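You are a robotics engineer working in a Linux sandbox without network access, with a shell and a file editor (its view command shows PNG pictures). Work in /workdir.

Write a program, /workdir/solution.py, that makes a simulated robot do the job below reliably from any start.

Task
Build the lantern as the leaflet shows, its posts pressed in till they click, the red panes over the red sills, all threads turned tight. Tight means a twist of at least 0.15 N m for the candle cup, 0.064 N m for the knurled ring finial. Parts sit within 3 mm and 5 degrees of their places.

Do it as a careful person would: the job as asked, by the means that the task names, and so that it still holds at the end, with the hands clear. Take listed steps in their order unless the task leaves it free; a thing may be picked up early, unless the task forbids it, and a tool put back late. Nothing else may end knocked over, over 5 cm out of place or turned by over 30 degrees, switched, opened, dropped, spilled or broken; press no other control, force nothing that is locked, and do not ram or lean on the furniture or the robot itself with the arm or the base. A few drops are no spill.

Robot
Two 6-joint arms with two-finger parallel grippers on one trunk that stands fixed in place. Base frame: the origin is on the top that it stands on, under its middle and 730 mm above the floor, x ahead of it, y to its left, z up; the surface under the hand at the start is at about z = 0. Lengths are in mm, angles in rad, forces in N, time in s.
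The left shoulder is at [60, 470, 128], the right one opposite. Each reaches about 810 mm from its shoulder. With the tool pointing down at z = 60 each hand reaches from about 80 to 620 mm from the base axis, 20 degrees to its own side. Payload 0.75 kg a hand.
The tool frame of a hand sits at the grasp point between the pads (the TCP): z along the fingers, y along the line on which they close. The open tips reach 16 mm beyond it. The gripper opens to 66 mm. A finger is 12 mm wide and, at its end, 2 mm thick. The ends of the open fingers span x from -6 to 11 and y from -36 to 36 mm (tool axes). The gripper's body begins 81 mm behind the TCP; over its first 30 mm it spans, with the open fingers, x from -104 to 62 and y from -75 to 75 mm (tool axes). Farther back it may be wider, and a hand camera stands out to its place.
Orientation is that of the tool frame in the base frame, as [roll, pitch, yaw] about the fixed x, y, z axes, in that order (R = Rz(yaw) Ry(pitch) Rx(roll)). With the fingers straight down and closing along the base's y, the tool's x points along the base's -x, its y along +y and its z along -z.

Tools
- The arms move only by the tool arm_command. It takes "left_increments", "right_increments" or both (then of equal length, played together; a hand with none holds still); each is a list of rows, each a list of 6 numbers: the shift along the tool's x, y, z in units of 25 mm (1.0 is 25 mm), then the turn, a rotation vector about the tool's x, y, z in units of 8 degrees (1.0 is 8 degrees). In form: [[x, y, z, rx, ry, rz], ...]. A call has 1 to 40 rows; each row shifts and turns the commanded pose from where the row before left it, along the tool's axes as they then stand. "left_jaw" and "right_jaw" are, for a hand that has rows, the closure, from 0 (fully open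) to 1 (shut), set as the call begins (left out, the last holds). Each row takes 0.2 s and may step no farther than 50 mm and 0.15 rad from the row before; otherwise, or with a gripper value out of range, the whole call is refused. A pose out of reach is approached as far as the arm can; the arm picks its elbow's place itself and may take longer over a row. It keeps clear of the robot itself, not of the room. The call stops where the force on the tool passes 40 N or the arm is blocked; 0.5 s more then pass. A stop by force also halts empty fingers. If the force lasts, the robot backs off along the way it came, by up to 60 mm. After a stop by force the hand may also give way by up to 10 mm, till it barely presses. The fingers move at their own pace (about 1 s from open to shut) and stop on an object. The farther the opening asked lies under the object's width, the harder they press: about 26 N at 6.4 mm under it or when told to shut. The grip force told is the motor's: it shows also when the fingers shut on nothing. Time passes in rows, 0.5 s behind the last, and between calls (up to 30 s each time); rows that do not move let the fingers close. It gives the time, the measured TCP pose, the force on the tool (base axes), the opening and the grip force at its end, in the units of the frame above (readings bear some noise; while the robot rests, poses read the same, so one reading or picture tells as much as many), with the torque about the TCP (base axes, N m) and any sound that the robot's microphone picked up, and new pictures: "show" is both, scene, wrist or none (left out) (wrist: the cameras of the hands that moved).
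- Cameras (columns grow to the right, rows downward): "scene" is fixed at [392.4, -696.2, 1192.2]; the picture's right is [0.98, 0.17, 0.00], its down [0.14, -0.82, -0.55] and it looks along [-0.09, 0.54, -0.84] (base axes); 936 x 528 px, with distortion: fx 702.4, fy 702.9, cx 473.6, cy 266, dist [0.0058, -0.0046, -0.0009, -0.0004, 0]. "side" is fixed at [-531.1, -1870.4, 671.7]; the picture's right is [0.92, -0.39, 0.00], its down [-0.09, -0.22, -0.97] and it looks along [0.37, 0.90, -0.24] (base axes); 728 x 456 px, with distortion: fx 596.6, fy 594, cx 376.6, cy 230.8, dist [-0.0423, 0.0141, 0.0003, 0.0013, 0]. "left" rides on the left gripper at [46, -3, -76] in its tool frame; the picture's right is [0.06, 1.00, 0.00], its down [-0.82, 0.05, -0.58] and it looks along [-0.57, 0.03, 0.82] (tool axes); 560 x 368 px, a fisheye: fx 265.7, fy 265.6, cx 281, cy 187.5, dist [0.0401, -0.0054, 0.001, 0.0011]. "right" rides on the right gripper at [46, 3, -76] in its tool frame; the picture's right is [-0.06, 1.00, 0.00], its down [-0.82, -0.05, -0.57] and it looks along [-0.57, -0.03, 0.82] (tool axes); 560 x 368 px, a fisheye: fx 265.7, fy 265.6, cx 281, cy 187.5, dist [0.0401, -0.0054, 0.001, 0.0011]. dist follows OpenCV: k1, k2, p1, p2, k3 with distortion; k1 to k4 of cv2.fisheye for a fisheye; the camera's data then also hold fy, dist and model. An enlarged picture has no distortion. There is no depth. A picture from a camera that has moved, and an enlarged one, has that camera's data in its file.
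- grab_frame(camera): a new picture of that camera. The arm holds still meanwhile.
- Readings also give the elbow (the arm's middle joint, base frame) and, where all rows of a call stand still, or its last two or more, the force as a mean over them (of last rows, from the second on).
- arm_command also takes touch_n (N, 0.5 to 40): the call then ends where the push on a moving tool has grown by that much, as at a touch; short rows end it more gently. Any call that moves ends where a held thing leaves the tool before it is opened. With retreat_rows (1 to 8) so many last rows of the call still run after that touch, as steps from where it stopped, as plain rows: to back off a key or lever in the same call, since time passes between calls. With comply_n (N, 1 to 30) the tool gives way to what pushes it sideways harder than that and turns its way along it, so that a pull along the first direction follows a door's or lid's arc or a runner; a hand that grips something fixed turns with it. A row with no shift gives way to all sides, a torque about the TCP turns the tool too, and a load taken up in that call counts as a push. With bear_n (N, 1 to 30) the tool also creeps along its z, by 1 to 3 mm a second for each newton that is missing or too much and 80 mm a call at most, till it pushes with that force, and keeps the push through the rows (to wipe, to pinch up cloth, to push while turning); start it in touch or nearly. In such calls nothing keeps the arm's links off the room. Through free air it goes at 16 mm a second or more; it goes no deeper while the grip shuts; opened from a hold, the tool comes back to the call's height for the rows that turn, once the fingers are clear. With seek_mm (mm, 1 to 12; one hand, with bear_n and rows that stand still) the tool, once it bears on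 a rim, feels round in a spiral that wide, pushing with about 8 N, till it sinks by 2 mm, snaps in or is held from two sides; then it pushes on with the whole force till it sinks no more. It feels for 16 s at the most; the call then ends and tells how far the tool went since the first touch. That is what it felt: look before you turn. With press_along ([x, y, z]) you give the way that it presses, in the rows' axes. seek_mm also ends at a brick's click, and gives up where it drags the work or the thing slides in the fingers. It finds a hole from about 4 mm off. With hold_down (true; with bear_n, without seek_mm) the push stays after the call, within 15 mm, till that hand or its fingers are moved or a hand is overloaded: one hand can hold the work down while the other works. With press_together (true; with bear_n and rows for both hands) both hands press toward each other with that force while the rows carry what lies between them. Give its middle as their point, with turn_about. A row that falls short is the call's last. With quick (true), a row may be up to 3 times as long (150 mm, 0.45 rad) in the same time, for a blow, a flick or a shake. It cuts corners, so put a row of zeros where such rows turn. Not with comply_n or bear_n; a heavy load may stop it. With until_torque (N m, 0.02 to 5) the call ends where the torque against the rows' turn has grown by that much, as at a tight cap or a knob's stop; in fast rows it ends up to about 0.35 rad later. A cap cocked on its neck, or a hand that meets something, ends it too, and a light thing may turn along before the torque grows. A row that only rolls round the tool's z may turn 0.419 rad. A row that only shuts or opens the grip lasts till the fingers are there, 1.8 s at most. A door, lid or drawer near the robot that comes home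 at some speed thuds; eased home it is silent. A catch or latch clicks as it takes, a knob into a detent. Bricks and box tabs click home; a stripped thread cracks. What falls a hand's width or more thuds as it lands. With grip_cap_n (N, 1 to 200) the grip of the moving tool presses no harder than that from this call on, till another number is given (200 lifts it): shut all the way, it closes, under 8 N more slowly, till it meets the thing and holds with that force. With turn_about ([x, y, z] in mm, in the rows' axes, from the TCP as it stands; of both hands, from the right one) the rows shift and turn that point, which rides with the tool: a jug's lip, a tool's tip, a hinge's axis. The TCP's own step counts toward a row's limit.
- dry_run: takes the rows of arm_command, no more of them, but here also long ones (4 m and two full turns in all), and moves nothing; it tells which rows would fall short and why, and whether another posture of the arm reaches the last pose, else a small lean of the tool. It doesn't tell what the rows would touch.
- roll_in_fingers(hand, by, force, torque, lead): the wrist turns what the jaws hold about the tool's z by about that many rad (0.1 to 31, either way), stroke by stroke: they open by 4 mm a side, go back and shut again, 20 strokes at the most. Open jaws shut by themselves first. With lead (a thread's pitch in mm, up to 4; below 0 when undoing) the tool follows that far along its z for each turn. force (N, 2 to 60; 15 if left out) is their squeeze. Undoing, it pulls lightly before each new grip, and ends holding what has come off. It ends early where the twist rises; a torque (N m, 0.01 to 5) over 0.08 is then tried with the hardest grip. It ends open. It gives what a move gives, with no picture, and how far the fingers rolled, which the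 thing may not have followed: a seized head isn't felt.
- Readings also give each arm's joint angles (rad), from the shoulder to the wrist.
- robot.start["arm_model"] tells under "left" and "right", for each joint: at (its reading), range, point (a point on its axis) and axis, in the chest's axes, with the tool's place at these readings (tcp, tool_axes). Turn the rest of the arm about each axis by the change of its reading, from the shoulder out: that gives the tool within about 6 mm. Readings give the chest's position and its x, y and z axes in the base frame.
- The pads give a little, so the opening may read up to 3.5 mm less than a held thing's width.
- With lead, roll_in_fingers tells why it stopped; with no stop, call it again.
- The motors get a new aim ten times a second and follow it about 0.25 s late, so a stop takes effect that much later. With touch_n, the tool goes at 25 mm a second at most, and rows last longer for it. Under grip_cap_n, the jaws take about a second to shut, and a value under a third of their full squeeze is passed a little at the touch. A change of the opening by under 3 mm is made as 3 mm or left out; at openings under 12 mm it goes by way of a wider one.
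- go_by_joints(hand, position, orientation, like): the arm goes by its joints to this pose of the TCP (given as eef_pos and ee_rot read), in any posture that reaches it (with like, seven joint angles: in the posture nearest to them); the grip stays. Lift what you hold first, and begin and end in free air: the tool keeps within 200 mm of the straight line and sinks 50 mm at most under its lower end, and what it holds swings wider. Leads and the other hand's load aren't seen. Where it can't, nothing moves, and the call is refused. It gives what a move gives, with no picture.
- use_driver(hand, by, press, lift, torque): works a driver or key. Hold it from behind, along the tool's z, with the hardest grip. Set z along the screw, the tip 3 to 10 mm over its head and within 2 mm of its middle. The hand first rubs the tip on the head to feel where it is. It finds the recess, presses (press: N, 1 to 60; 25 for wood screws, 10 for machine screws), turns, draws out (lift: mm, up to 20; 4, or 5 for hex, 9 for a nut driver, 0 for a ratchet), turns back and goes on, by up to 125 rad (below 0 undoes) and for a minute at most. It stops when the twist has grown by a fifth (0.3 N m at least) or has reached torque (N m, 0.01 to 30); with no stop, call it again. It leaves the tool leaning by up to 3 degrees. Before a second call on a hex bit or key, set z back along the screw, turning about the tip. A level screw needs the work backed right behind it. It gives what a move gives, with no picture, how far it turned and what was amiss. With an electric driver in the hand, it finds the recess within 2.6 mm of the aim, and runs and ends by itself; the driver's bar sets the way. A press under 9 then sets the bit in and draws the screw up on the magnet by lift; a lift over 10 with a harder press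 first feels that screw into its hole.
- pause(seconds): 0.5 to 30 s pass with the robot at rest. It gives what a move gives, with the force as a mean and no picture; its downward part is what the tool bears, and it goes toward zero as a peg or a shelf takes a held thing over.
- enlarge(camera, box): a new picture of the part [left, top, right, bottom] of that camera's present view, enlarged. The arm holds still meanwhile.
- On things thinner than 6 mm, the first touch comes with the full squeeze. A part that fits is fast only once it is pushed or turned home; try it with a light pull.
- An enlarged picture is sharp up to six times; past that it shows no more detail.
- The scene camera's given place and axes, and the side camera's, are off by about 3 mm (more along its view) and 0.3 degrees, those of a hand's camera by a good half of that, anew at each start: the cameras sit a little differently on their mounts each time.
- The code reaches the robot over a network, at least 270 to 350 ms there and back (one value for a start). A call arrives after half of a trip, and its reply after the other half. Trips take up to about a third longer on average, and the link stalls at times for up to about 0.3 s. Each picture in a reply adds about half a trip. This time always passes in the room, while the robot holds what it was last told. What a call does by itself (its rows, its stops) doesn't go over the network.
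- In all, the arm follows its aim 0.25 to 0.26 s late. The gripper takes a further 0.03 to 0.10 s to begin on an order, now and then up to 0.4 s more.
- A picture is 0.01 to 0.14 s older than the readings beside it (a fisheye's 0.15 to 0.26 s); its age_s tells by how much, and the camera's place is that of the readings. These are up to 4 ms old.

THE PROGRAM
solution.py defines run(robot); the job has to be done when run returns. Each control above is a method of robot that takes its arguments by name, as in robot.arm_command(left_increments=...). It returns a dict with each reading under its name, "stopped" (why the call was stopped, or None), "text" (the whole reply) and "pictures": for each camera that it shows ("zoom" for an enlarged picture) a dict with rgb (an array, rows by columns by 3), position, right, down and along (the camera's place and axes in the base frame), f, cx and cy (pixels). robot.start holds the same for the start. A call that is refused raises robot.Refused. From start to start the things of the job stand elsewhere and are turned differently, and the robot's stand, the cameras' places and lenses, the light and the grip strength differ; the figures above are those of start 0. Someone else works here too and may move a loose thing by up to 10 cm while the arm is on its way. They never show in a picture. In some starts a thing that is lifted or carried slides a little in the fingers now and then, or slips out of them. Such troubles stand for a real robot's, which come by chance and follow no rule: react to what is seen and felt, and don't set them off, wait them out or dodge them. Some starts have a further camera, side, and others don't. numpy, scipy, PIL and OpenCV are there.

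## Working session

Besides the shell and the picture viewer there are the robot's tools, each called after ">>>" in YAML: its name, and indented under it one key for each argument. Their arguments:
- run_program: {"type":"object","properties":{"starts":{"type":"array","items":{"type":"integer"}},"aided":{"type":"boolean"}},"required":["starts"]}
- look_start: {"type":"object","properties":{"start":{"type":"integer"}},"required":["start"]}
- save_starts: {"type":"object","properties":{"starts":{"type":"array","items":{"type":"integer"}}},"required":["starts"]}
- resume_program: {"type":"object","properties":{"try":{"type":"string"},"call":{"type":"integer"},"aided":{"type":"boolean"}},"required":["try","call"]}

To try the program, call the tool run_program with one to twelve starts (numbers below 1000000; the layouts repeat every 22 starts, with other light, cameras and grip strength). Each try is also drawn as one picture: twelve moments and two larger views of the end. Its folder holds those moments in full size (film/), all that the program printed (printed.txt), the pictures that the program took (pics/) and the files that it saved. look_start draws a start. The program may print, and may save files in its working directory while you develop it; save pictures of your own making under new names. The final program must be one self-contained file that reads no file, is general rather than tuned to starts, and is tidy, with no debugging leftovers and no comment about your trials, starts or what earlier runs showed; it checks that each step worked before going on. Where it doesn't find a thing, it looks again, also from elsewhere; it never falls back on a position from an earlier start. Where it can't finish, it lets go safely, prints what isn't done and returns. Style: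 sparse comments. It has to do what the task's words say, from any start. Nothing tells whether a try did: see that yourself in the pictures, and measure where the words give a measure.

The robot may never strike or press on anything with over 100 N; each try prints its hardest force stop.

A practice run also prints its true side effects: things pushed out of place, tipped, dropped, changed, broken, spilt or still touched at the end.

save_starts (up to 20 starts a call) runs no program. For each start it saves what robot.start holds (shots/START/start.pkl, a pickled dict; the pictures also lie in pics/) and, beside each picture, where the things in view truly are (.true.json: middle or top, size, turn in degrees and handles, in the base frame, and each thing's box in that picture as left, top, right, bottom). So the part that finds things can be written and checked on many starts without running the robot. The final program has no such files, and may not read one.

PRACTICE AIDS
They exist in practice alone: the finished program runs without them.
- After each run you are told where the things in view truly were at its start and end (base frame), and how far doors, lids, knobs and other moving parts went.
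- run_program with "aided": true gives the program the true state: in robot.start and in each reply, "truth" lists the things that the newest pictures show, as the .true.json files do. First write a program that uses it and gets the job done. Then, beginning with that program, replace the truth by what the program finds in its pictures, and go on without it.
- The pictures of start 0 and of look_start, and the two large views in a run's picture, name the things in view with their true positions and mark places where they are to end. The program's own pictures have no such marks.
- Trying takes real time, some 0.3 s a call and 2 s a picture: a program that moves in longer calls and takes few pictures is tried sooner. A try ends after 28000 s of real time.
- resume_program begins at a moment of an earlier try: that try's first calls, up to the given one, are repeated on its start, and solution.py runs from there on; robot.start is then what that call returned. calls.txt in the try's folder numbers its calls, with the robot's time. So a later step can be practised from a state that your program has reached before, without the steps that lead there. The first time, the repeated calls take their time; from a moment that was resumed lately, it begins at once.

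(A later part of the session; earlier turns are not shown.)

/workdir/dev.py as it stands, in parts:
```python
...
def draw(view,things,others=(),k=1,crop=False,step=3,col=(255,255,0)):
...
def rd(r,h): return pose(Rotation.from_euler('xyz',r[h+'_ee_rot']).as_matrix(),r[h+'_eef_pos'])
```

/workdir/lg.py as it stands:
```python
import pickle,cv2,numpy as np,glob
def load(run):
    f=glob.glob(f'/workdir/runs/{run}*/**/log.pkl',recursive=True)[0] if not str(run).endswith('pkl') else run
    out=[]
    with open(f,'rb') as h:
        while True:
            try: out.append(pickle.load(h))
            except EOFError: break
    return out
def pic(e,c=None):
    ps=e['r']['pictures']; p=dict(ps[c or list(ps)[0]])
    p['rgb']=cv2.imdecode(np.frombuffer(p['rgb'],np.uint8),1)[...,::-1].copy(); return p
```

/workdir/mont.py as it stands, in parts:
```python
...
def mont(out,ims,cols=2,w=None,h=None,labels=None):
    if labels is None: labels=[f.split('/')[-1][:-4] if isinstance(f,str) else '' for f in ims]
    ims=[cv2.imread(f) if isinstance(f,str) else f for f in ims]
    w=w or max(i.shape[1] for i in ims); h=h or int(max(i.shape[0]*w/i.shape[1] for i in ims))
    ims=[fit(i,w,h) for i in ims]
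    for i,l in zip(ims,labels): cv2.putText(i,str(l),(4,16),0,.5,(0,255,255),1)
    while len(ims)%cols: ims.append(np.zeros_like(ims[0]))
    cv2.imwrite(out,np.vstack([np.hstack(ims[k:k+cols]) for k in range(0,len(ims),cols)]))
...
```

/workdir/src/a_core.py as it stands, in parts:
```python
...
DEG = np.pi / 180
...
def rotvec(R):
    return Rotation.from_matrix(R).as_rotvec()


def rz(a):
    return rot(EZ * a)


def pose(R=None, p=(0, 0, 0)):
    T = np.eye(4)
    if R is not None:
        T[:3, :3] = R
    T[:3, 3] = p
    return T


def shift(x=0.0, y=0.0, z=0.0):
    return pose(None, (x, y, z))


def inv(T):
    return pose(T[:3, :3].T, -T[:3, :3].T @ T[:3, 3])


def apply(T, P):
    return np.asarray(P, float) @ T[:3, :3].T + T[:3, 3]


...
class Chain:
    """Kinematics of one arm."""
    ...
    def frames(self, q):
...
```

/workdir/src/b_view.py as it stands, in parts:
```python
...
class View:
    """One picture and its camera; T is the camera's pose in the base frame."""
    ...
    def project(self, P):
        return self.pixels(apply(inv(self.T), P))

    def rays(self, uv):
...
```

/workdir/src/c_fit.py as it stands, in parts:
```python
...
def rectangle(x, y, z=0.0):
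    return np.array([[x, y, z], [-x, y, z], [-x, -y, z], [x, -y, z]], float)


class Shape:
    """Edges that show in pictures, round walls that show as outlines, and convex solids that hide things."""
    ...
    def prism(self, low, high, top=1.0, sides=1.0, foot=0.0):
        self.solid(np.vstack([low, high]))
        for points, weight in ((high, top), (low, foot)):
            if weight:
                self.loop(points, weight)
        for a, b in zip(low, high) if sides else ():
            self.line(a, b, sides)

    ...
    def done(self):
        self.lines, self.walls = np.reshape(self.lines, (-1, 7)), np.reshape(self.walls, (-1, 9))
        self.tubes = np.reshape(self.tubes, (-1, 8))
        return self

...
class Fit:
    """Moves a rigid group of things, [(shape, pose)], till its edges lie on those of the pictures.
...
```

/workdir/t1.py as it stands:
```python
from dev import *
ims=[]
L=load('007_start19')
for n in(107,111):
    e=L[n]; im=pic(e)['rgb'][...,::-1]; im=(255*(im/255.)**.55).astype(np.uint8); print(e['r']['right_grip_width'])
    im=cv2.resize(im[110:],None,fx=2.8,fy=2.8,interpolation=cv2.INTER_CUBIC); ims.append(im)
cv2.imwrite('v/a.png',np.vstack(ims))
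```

View /workdir/v/a.png

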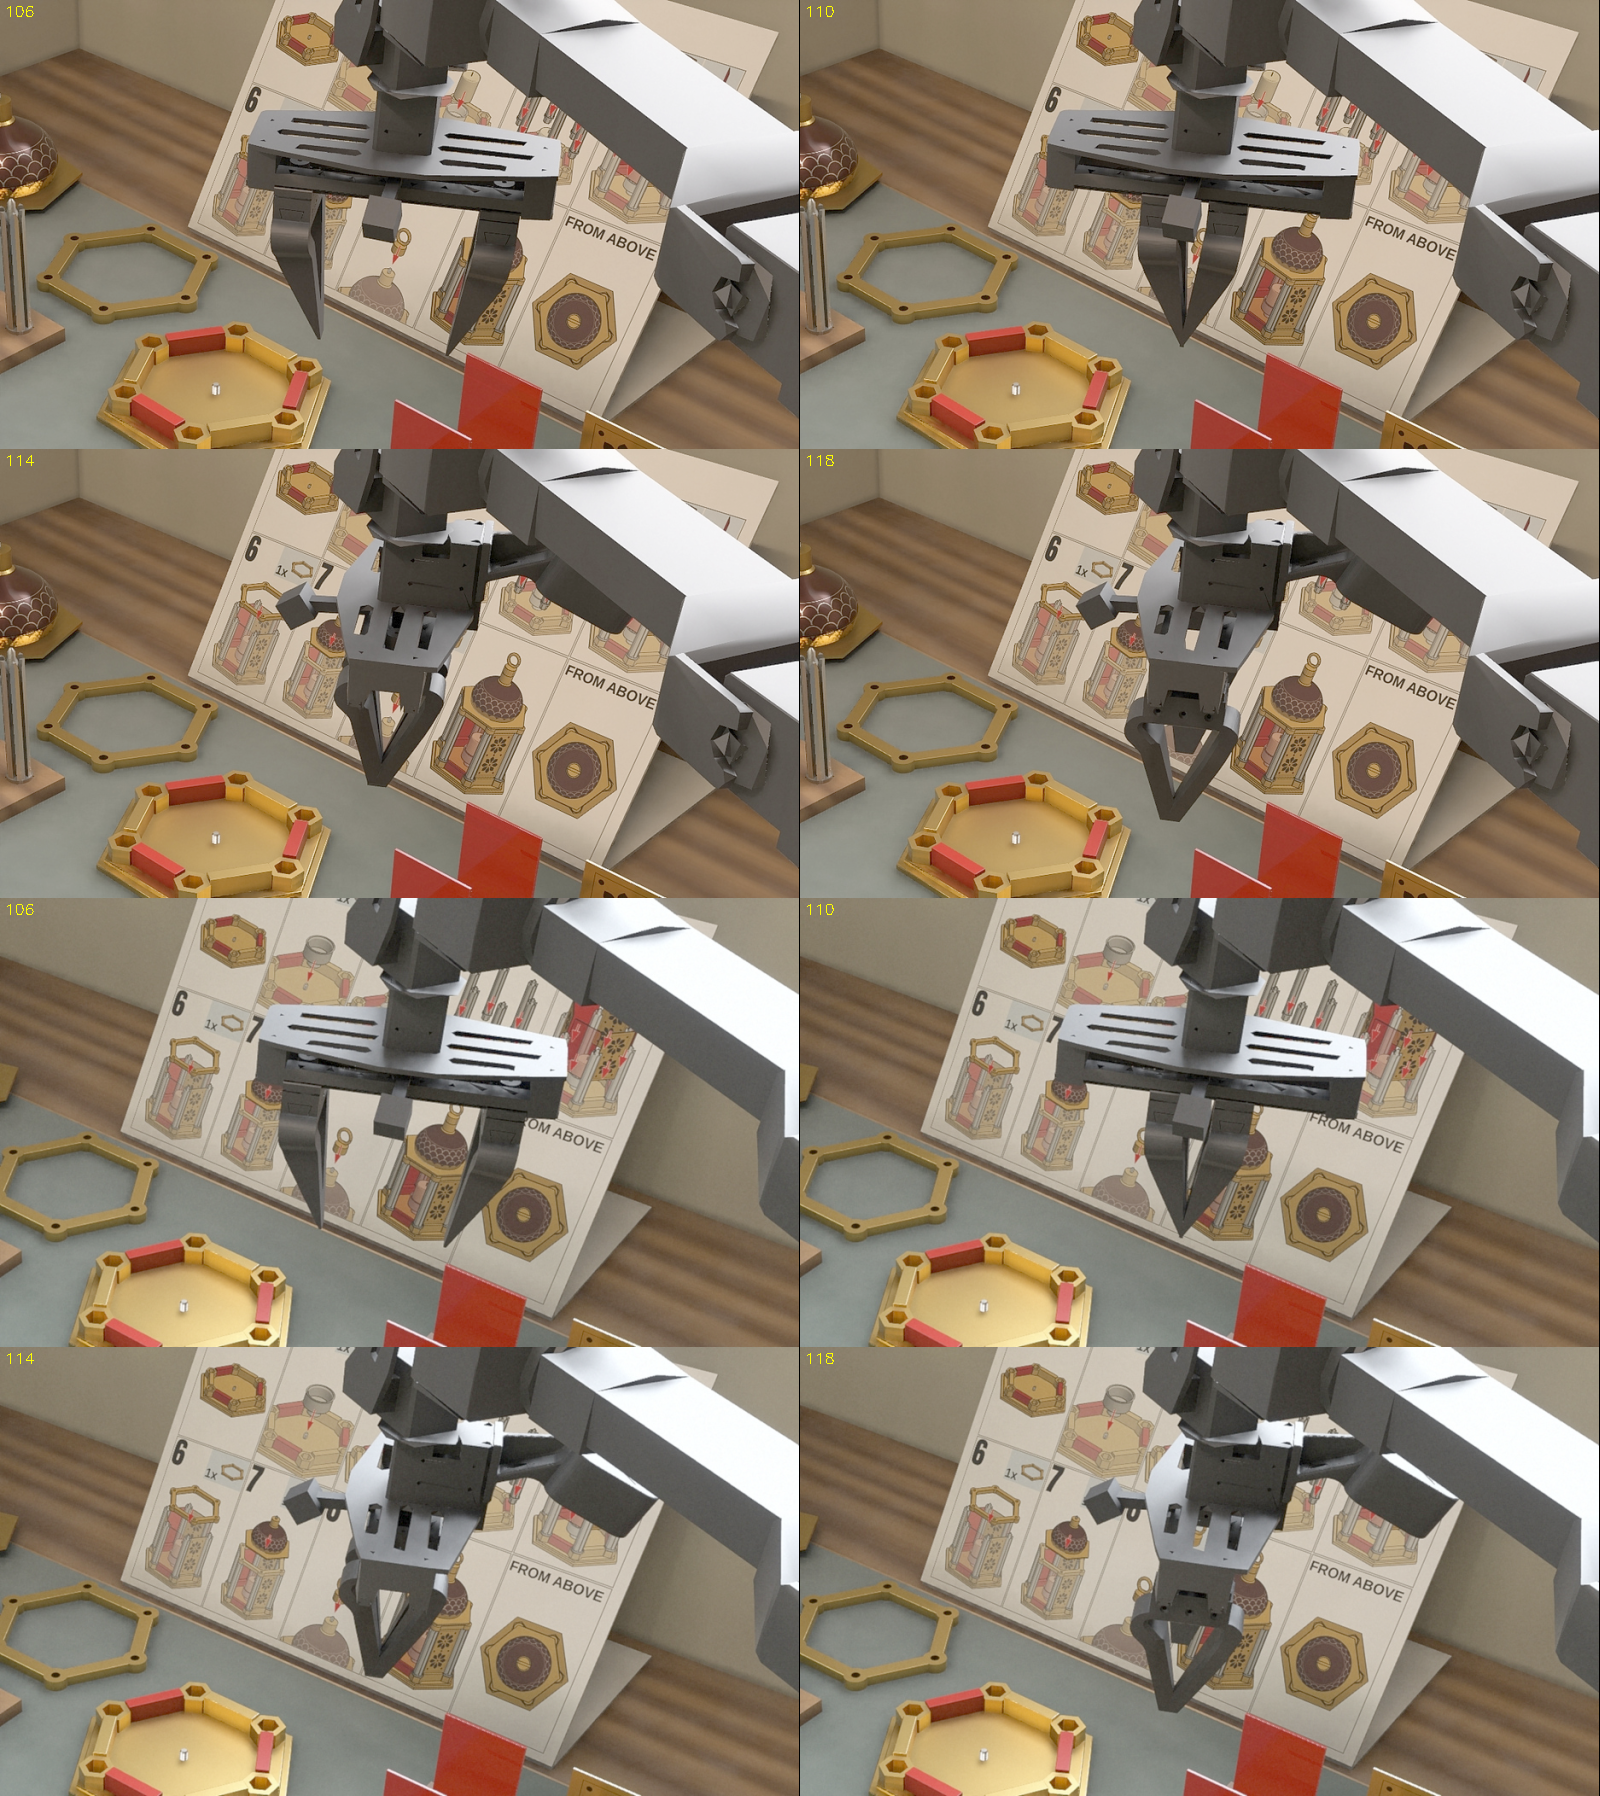

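```bash
cd /workdir && export OMP_NUM_THREADS=1 OPENBLAS_NUM_THREADS=1 && sed -i "s/print(e\['r'\]\['right_grip_width'\])/print(list(e['r']),L[n-2]['r']['right_grip_width'])/" t1.py && python3 t1.py && cp v/a.png v/b.png
```

```text
['stopped', 'text', 'taken', 'pictures'] 66.0
['stopped', 'text', 'taken', 'pictures'] 0.0
```

View /workdir/v/b.png

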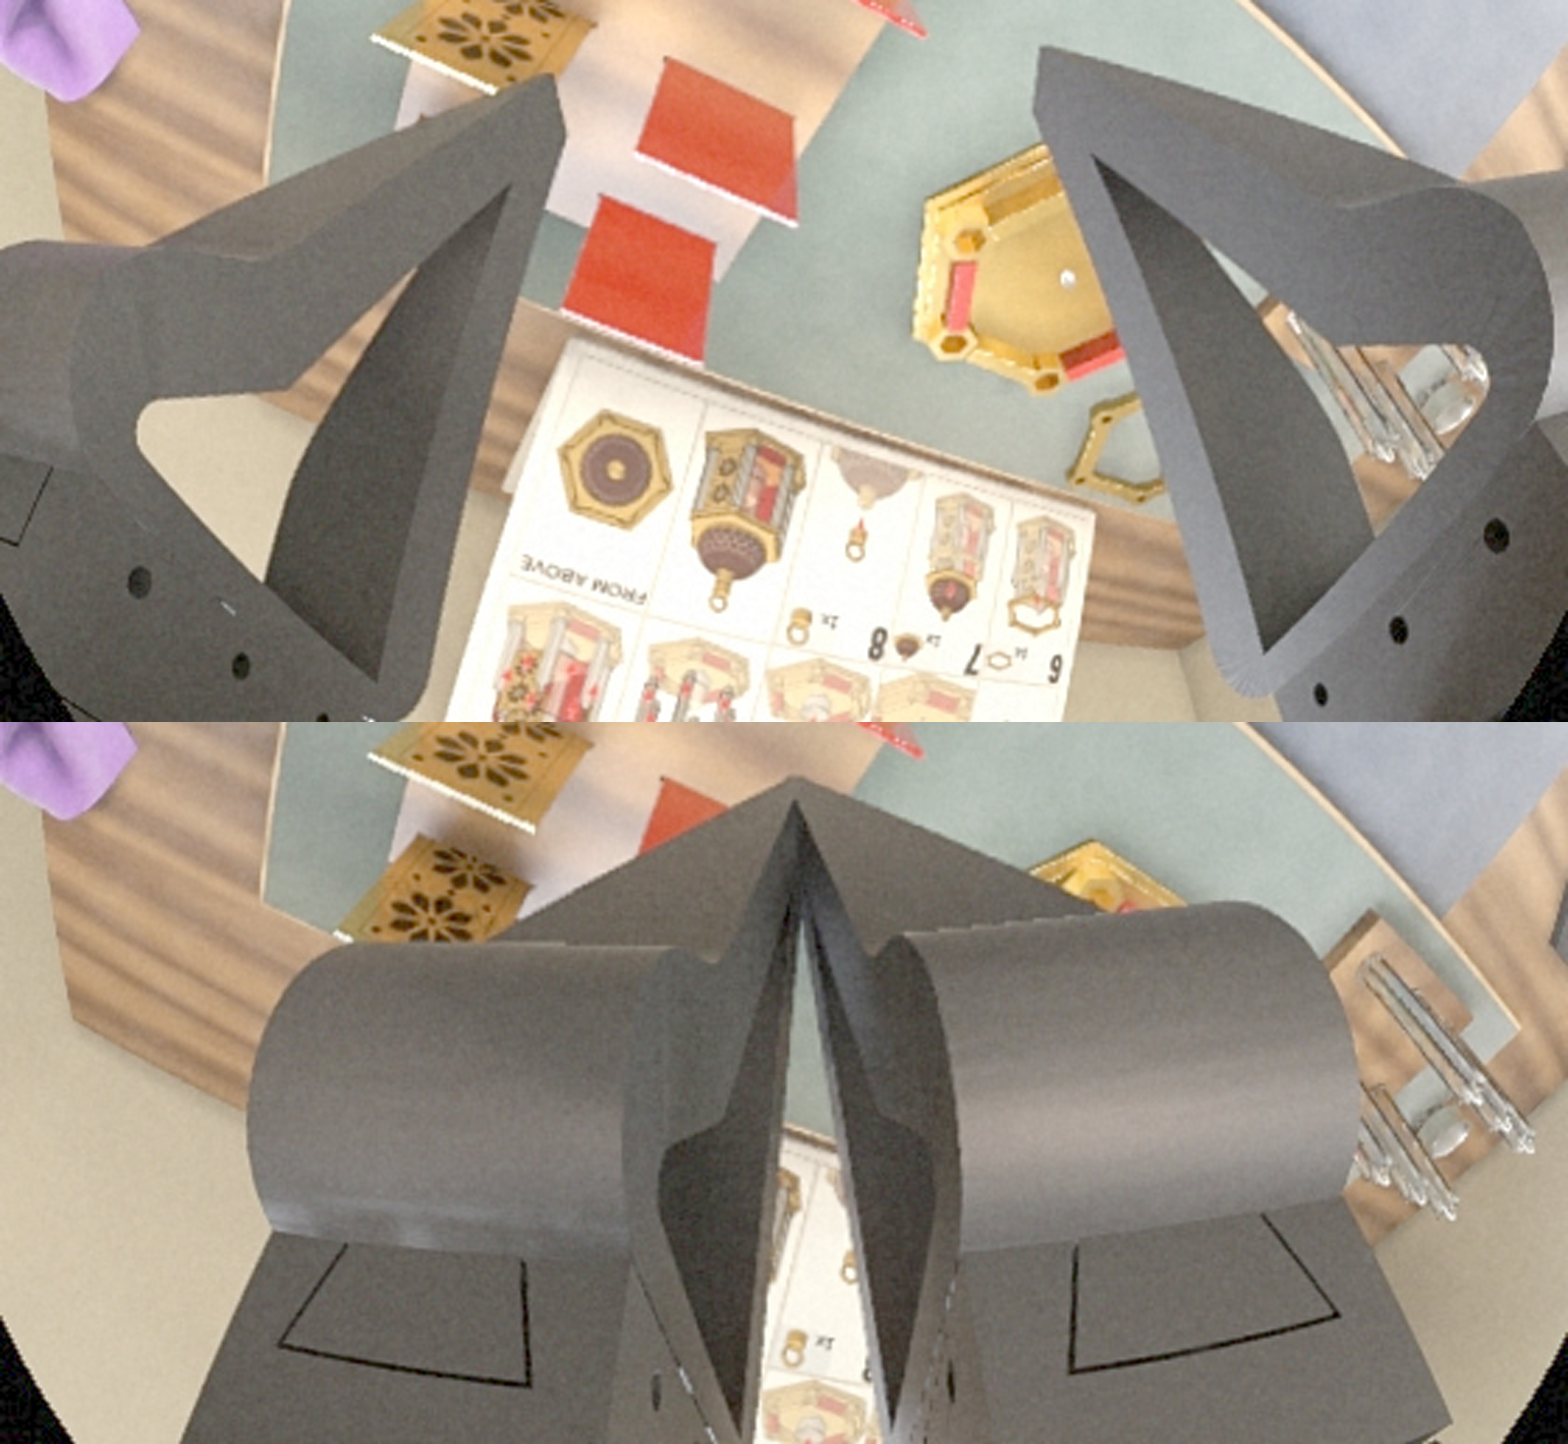

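```bash
cd /workdir && export OMP_NUM_THREADS=1 OPENBLAS_NUM_THREADS=1 && cat > t1.py <<'E'
from dev import *
L=load('007_start19')
v=View(pic(L[107])); R=rd(L[105]['r'],'right'); v.T=inv(R)@v.told; print(v.T)
def ray(u): return v.rays(np.array([(u[0]+.5)/2.8-.5,(u[1]+.5)/2.8-.5+110]))
def tri(pts):
    def f(p): return np.concatenate([v.project(np.array([p[0],s*(p[1]+w)+p[3],p[2]]))-[(u[0]+.5)/2.8-.5,(u[1]+.5)/2.8-.5+110] for u,s,w in pts]+[[p[3]/1.5*.3]])
    r=optimize.least_squares(f,[0,0,0,0.]); return r.x,r.fun.round(1)
for name,pts in dict(near=[((1042,47),1,33),((555,75),-1,33)],far=[((1033,112),1,33),((566,132),-1,33)],apex=[((1092,153),1,33),((512,182),-1,33)],
   hole=[((1265,655),1,33),((377,682),-1,33),((893,712),1,0),((742,718),-1,0)],notch=[((1342,208),1,33),((268,262),-1,33),((872,235),1,0),((714,240),-1,0)],
   innernotch=[((1335,345),1,33),((288,390),-1,33),((878,388),1,0),((722,396),-1,0)],
   bulgeend=[((1530,428),1,33),((75,470),-1,33),((960,528),1,0),((630,532),-1,0)]).items(): print(name,*tri(pts))
E
python3 t1.py
```

```text
[[ -0.06  -0.82  -0.57  44.92]
 [  1.    -0.05  -0.03   2.17]
 [ -0.    -0.57   0.82 -77.59]
 [  0.     0.     0.     1.  ]]
near [-43.23  43.97 134.43   0.  ] [ 0.   0.5 -0.  -0.5  0. ]
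far [-35.89  23.55  78.11   0.  ] [-0.  -0.6  0.   0.6  0. ]
apex [-41.14  35.28  65.79   0.  ] [ 0.   0.1 -0.  -0.1  0. ]
hole [-16.7    6.   -58.61   0.93] [-0.2 -0.8 -0.   0.3  0.   0.5 -0.   0.   0.2]
notch [ 18.78   4.68 -42.33   1.03] [-0.7  0.4 -0.8 -0.8  0.4 -0.3  0.5  0.6  0.2]
innernotch [ 10.29   4.82 -46.94   1.01] [-1.  -0.2 -1.  -0.3  0.6  0.5  0.6 -0.1  0.2]
bulgeend [ 19.12   6.52 -62.34   0.73] [ 2.3 -3.8  3.5  1.1 -1.4 -0.  -1.5  2.1  0.1]
```

```bash
cd /workdir && export OMP_NUM_THREADS=1 OPENBLAS_NUM_THREADS=1 && cat > t1.py <<'E'
from dev import *
for i in range(22):
    s=pickle.load(open(f'shots/{i}/start.pkl','rb')); o=[]
    for h in('left','right'):
        v=View(s['pictures'][h]); C=inv(rd(s,h))@v.told
        o+=[C[:3,3],rotvec(C[:3,:3]@np.array([[0,-.82,-.57],[1,0,0],[0,-.57,.82]]).T)/DEG,round(v.f[0],1)]
    print(i,*o)
E
python3 t1.py
```

```text
0 [ 45.93  -2.22 -75.72] [-0.05 -0.34 -3.46] 265.7 [ 45.15   2.25 -78.12] [-0.05 -0.27  3.36] 265.7
1 [ 45.93  -2.11 -75.82] [ 0.   -0.39 -3.49] 265.7 [ 45.35   2.28 -77.92] [ 0.   -0.32  3.33] 265.7
2 [ 45.98  -1.97 -75.6 ] [-0.02 -0.3  -3.36] 265.7 [ 45.2    2.35 -77.83] [-0.03 -0.26  3.45] 265.7
3 [ 45.83  -2.07 -76.01] [-0.04 -0.22 -3.39] 265.7 [ 44.99   2.25 -78.  ] [ 0.03 -0.2   3.41] 265.7
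4 [ 45.79  -2.37 -76.01] [-0.03 -0.32 -3.37] 265.7 [ 45.3    2.47 -77.73] [ 0.02 -0.34  3.38] 265.7
5 [ 45.73  -1.97 -75.81] [ 0.06 -0.25 -3.36] 265.7 [ 45.55   2.31 -77.51] [ 0.07 -0.26  3.4 ] 265.7
6 [ 46.13  -2.32 -75.9 ] [-0.05 -0.26 -3.36] 265.7 [ 45.34   2.16 -77.98] [-0.01 -0.28  3.53] 265.7
7 [ 46.23  -2.52 -75.7 ] [ 0.   -0.22 -3.42] 265.7 [ 45.15   1.99 -77.92] [-0.   -0.18  3.47] 265.7
8 [ 45.98  -2.12 -75.91] [-0.03 -0.21 -3.36] 265.7 [ 45.29   2.29 -78.11] [-0.02 -0.15  3.47] 265.7
9 [ 46.03  -2.08 -75.6 ] [-0.02 -0.28 -3.42] 265.7 [ 45.2    2.19 -77.73] [ 0.01 -0.34  3.36] 265.7
10 [ 45.66  -1.97 -75.67] [ 0.12 -0.28 -3.52] 265.7 [ 45.05   2.29 -77.64] [ 0.08 -0.35  3.43] 265.7
11 [ 45.94  -2.23 -75.83] [ 0.07 -0.3  -3.35] 265.7 [ 45.2    2.26 -77.81] [ 0.09 -0.29  3.4 ] 265.7
12 [ 45.83  -2.22 -75.8 ] [-0.09 -0.37 -3.35] 265.7 [ 45.2    2.24 -78.02] [-0.01 -0.32  3.38] 265.7
13 [ 45.78  -2.07 -76.09] [ 0.03 -0.2  -3.44] 265.7 [ 45.1    2.42 -77.54] [ 0.03 -0.29  3.4 ] 265.7
14 [ 46.03  -2.22 -75.81] [ 0.09 -0.27 -3.46] 265.7 [ 44.9    2.45 -77.83] [ 0.08 -0.33  3.38] 265.7
15 [ 45.88  -2.07 -75.81] [ 0.08 -0.32 -3.48] 265.7 [ 45.28   2.21 -77.68] [ 0.04 -0.27  3.44] 265.7
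16 [ 45.89  -2.16 -75.8 ] [-0.01 -0.26 -3.38] 265.7 [ 45.08   2.37 -77.91] [ 0.02 -0.22  3.38] 265.7
17 [ 45.98  -2.17 -75.91] [ 0.03 -0.41 -3.46] 265.7 [ 45.2    2.31 -77.84] [ 0.1  -0.31  3.46] 265.7
18 [ 45.78  -2.29 -75.93] [ 0.1 -0.3 -3.5] 265.7 [ 45.44   2.1  -77.8 ] [ 0.14 -0.29  3.41] 265.7
19 [ 45.98  -1.92 -75.71] [ 0.09 -0.36 -3.48] 265.7 [ 45.3    2.59 -77.93] [-0.   -0.34  3.37] 265.7
20 [ 45.84  -2.47 -75.72] [-0.01 -0.37 -3.4 ] 265.7 [ 45.3    2.4  -77.92] [-0.05 -0.38  3.42] 265.7
21 [ 45.84  -2.12 -75.81] [ 0.   -0.28 -3.37] 265.7 [ 45.05   2.2  -77.91] [ 0.02 -0.25  3.43] 265.7
```

```bash
cd /workdir && export OMP_NUM_THREADS=1 OPENBLAS_NUM_THREADS=1 && cat > t1.py <<'E'
from dev import *
def finger(side):
    s=Shape()
    def sec(z,x0,x1,t):
        y=.075*(16-z); return np.array([[x,side*(y+d),z] for x in(x0,x1) for d in(0,t)])
    secs=[sec(16,-6,6,2),sec(-30,-18,15.5,17),sec(-42,-22,19,19),sec(-47,-24,23.5,19),sec(-55,-25,25,19),sec(-62,-21,20,19),sec(-82,-17,17,19)]
    for a,b in zip(secs[:-1],secs[1:]):
        s.prism(a[[0,1,3,2]],b[[0,1,3,2]],1,1,1)
    return s.done()
FL,FR=finger(1),finger(-1)
ims=[]
L=load('007_start19')
for n,w in((107,33),(111,0)):
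    v=View(pic(L[n])); R=rd(L[n-2]['r'],'right'); v.T=shift(1.6,-.6,2.4)@inv(R)@v.told
    v.rgb=(255*(v.rgb/255.)**.55).astype(np.uint8)
    ims.append(draw(v,[(FL,shift(0,w)),(FR,shift(0,-w))],k=1.6,step=2))
for n,w in((106,33),(114,0)):
    v=View(pic(L[n])); R=rd(L[n-1]['r'],'right'); R=R@shift(0,0,0)@pose(rz(3.5*DEG))
    th=[(FL,R@shift(0,w)),(FR,R@shift(0,-w))]
    f=Fit([v],th,R,[6,6,6,.01,.01,.02]); R=f.M@R; print(f.x,f.score)
    s=Shape()
    for x0,x1,y,z0,z1 in((-24,24,76,-81,-108),(34,62,10,-66,-92),(-104,-55,32,-81,-135),(-30,22,20,-108,-160)):
        s.prism(rectangle((x1-x0)/2,y,z0)+[(x0+x1)/2,0,0],rectangle((x1-x0)/2,y,z1)+[(x0+x1)/2,0,0],1,1,1)
    v.rgb=(255*(v.rgb/255.)**.55).astype(np.uint8)
    ims.append(draw(v,[(FL,R@shift(0,w)),(FR,R@shift(0,-w)),(s.done(),R)],k=1,step=2))
mont('v/b.png',ims,2,900)
E
python3 t1.py
```

```text
[ 8.6  -1.39 -1.12 -0.01 -0.    0.01] 0.5056218361255843
[-4.73  0.47 -9.11  0.01 -0.    0.  ] 0.38564630953316287
```

View /workdir/v/b.png

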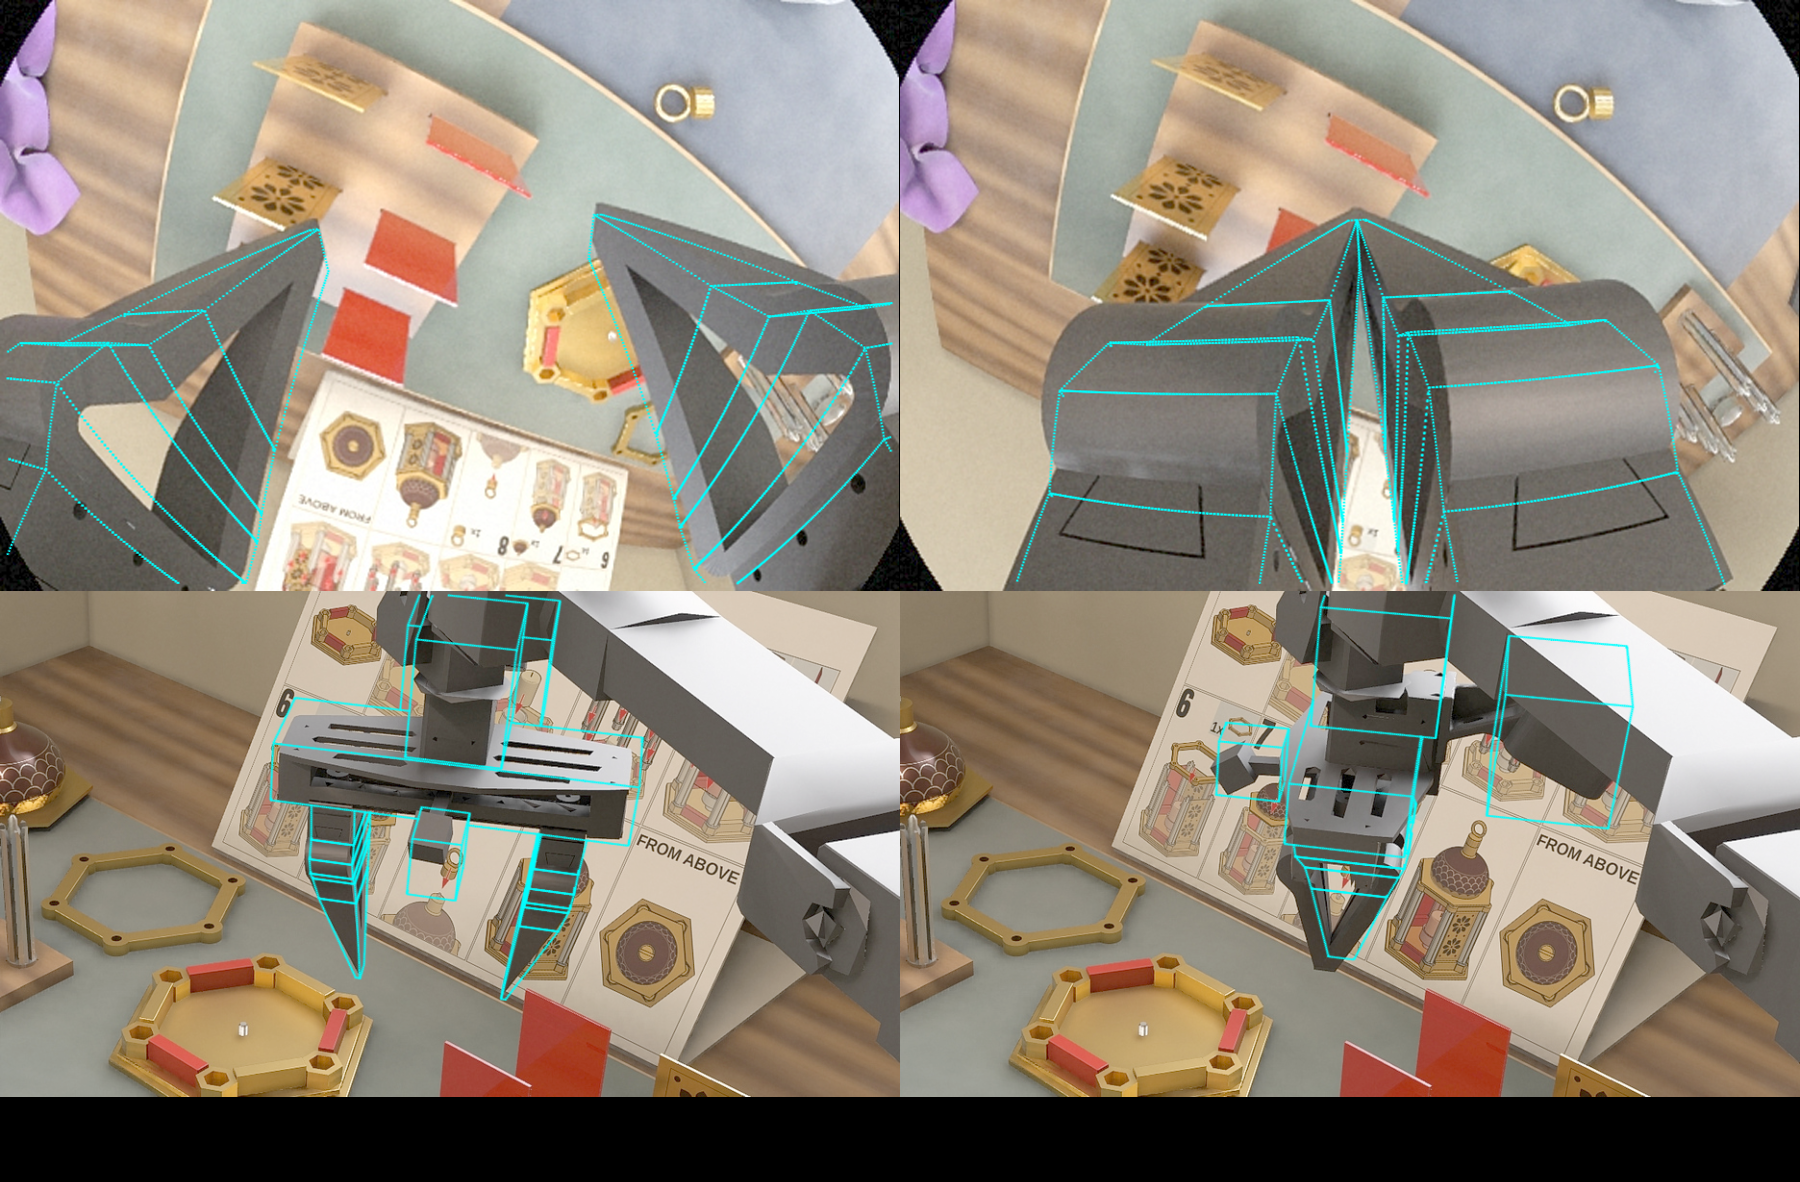

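```bash
cd /workdir && export OMP_NUM_THREADS=1 OPENBLAS_NUM_THREADS=1 && python3 - <<'E'
from dev import *
mont('v/b.png',[f'shots/{i}/pics/000_scene.png' for i in range(12)],3,640,labels=range(12))
mont('v/a.png',[f'shots/{i}/pics/000_scene.png' for i in range(12,22)],3,640,labels=range(12,22))
s=pickle.load(open(f'shots/0/start.pkl','rb')); ch=Chain(s['arm_model']['left'],pose(np.array(s['chest axes']).T,s['chest position']))
T,P,A=ch.frames(ch.q0); print(apply(inv(T),P), A@T[:3,:3]); print(ch.frames(np.zeros(6)))
E
```

```text
[[ 326.6   224.71  148.5 ]
 [ 327.1   225.12  100.5 ]
 [ 246.8   170.21 -189.52]
 [  82.2    56.67 -196.29]
 [  -0.04   -0.09 -199.72]
 [   0.08   -0.09  -94.91]] [[-0.01 -0.01  1.  ]
 [-0.57  0.82  0.  ]
 [-0.57  0.82  0.  ]
 [ 0.82  0.57  0.03]
 [-0.57  0.82  0.  ]
 [-0.   -0.   -1.  ]]
(array([[  1.  ,   0.  ,  -0.  , 119.55],
       [ -0.  ,   1.  ,   0.  , 470.17],
       [  0.  ,  -0.  ,   1.  , 927.64],
       [  0.  ,   0.  ,   0.  ,   1.  ]]), array([[ 60.13, 470.17,  79.8 ],
       [ 60.14, 470.17, 127.8 ],
       [119.64, 470.18, 427.86],
       [119.69, 470.14, 627.93],
       [119.67, 470.1 , 727.92],
       [119.7 , 470.08, 832.73]]), array([[ 0.,  0., -1.],
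       [ 0.,  1.,  0.],
       [ 0.,  1.,  0.],
       [-0.,  0., -1.],
       [ 0.,  1.,  0.],
       [-0., -0., -1.]]))
```

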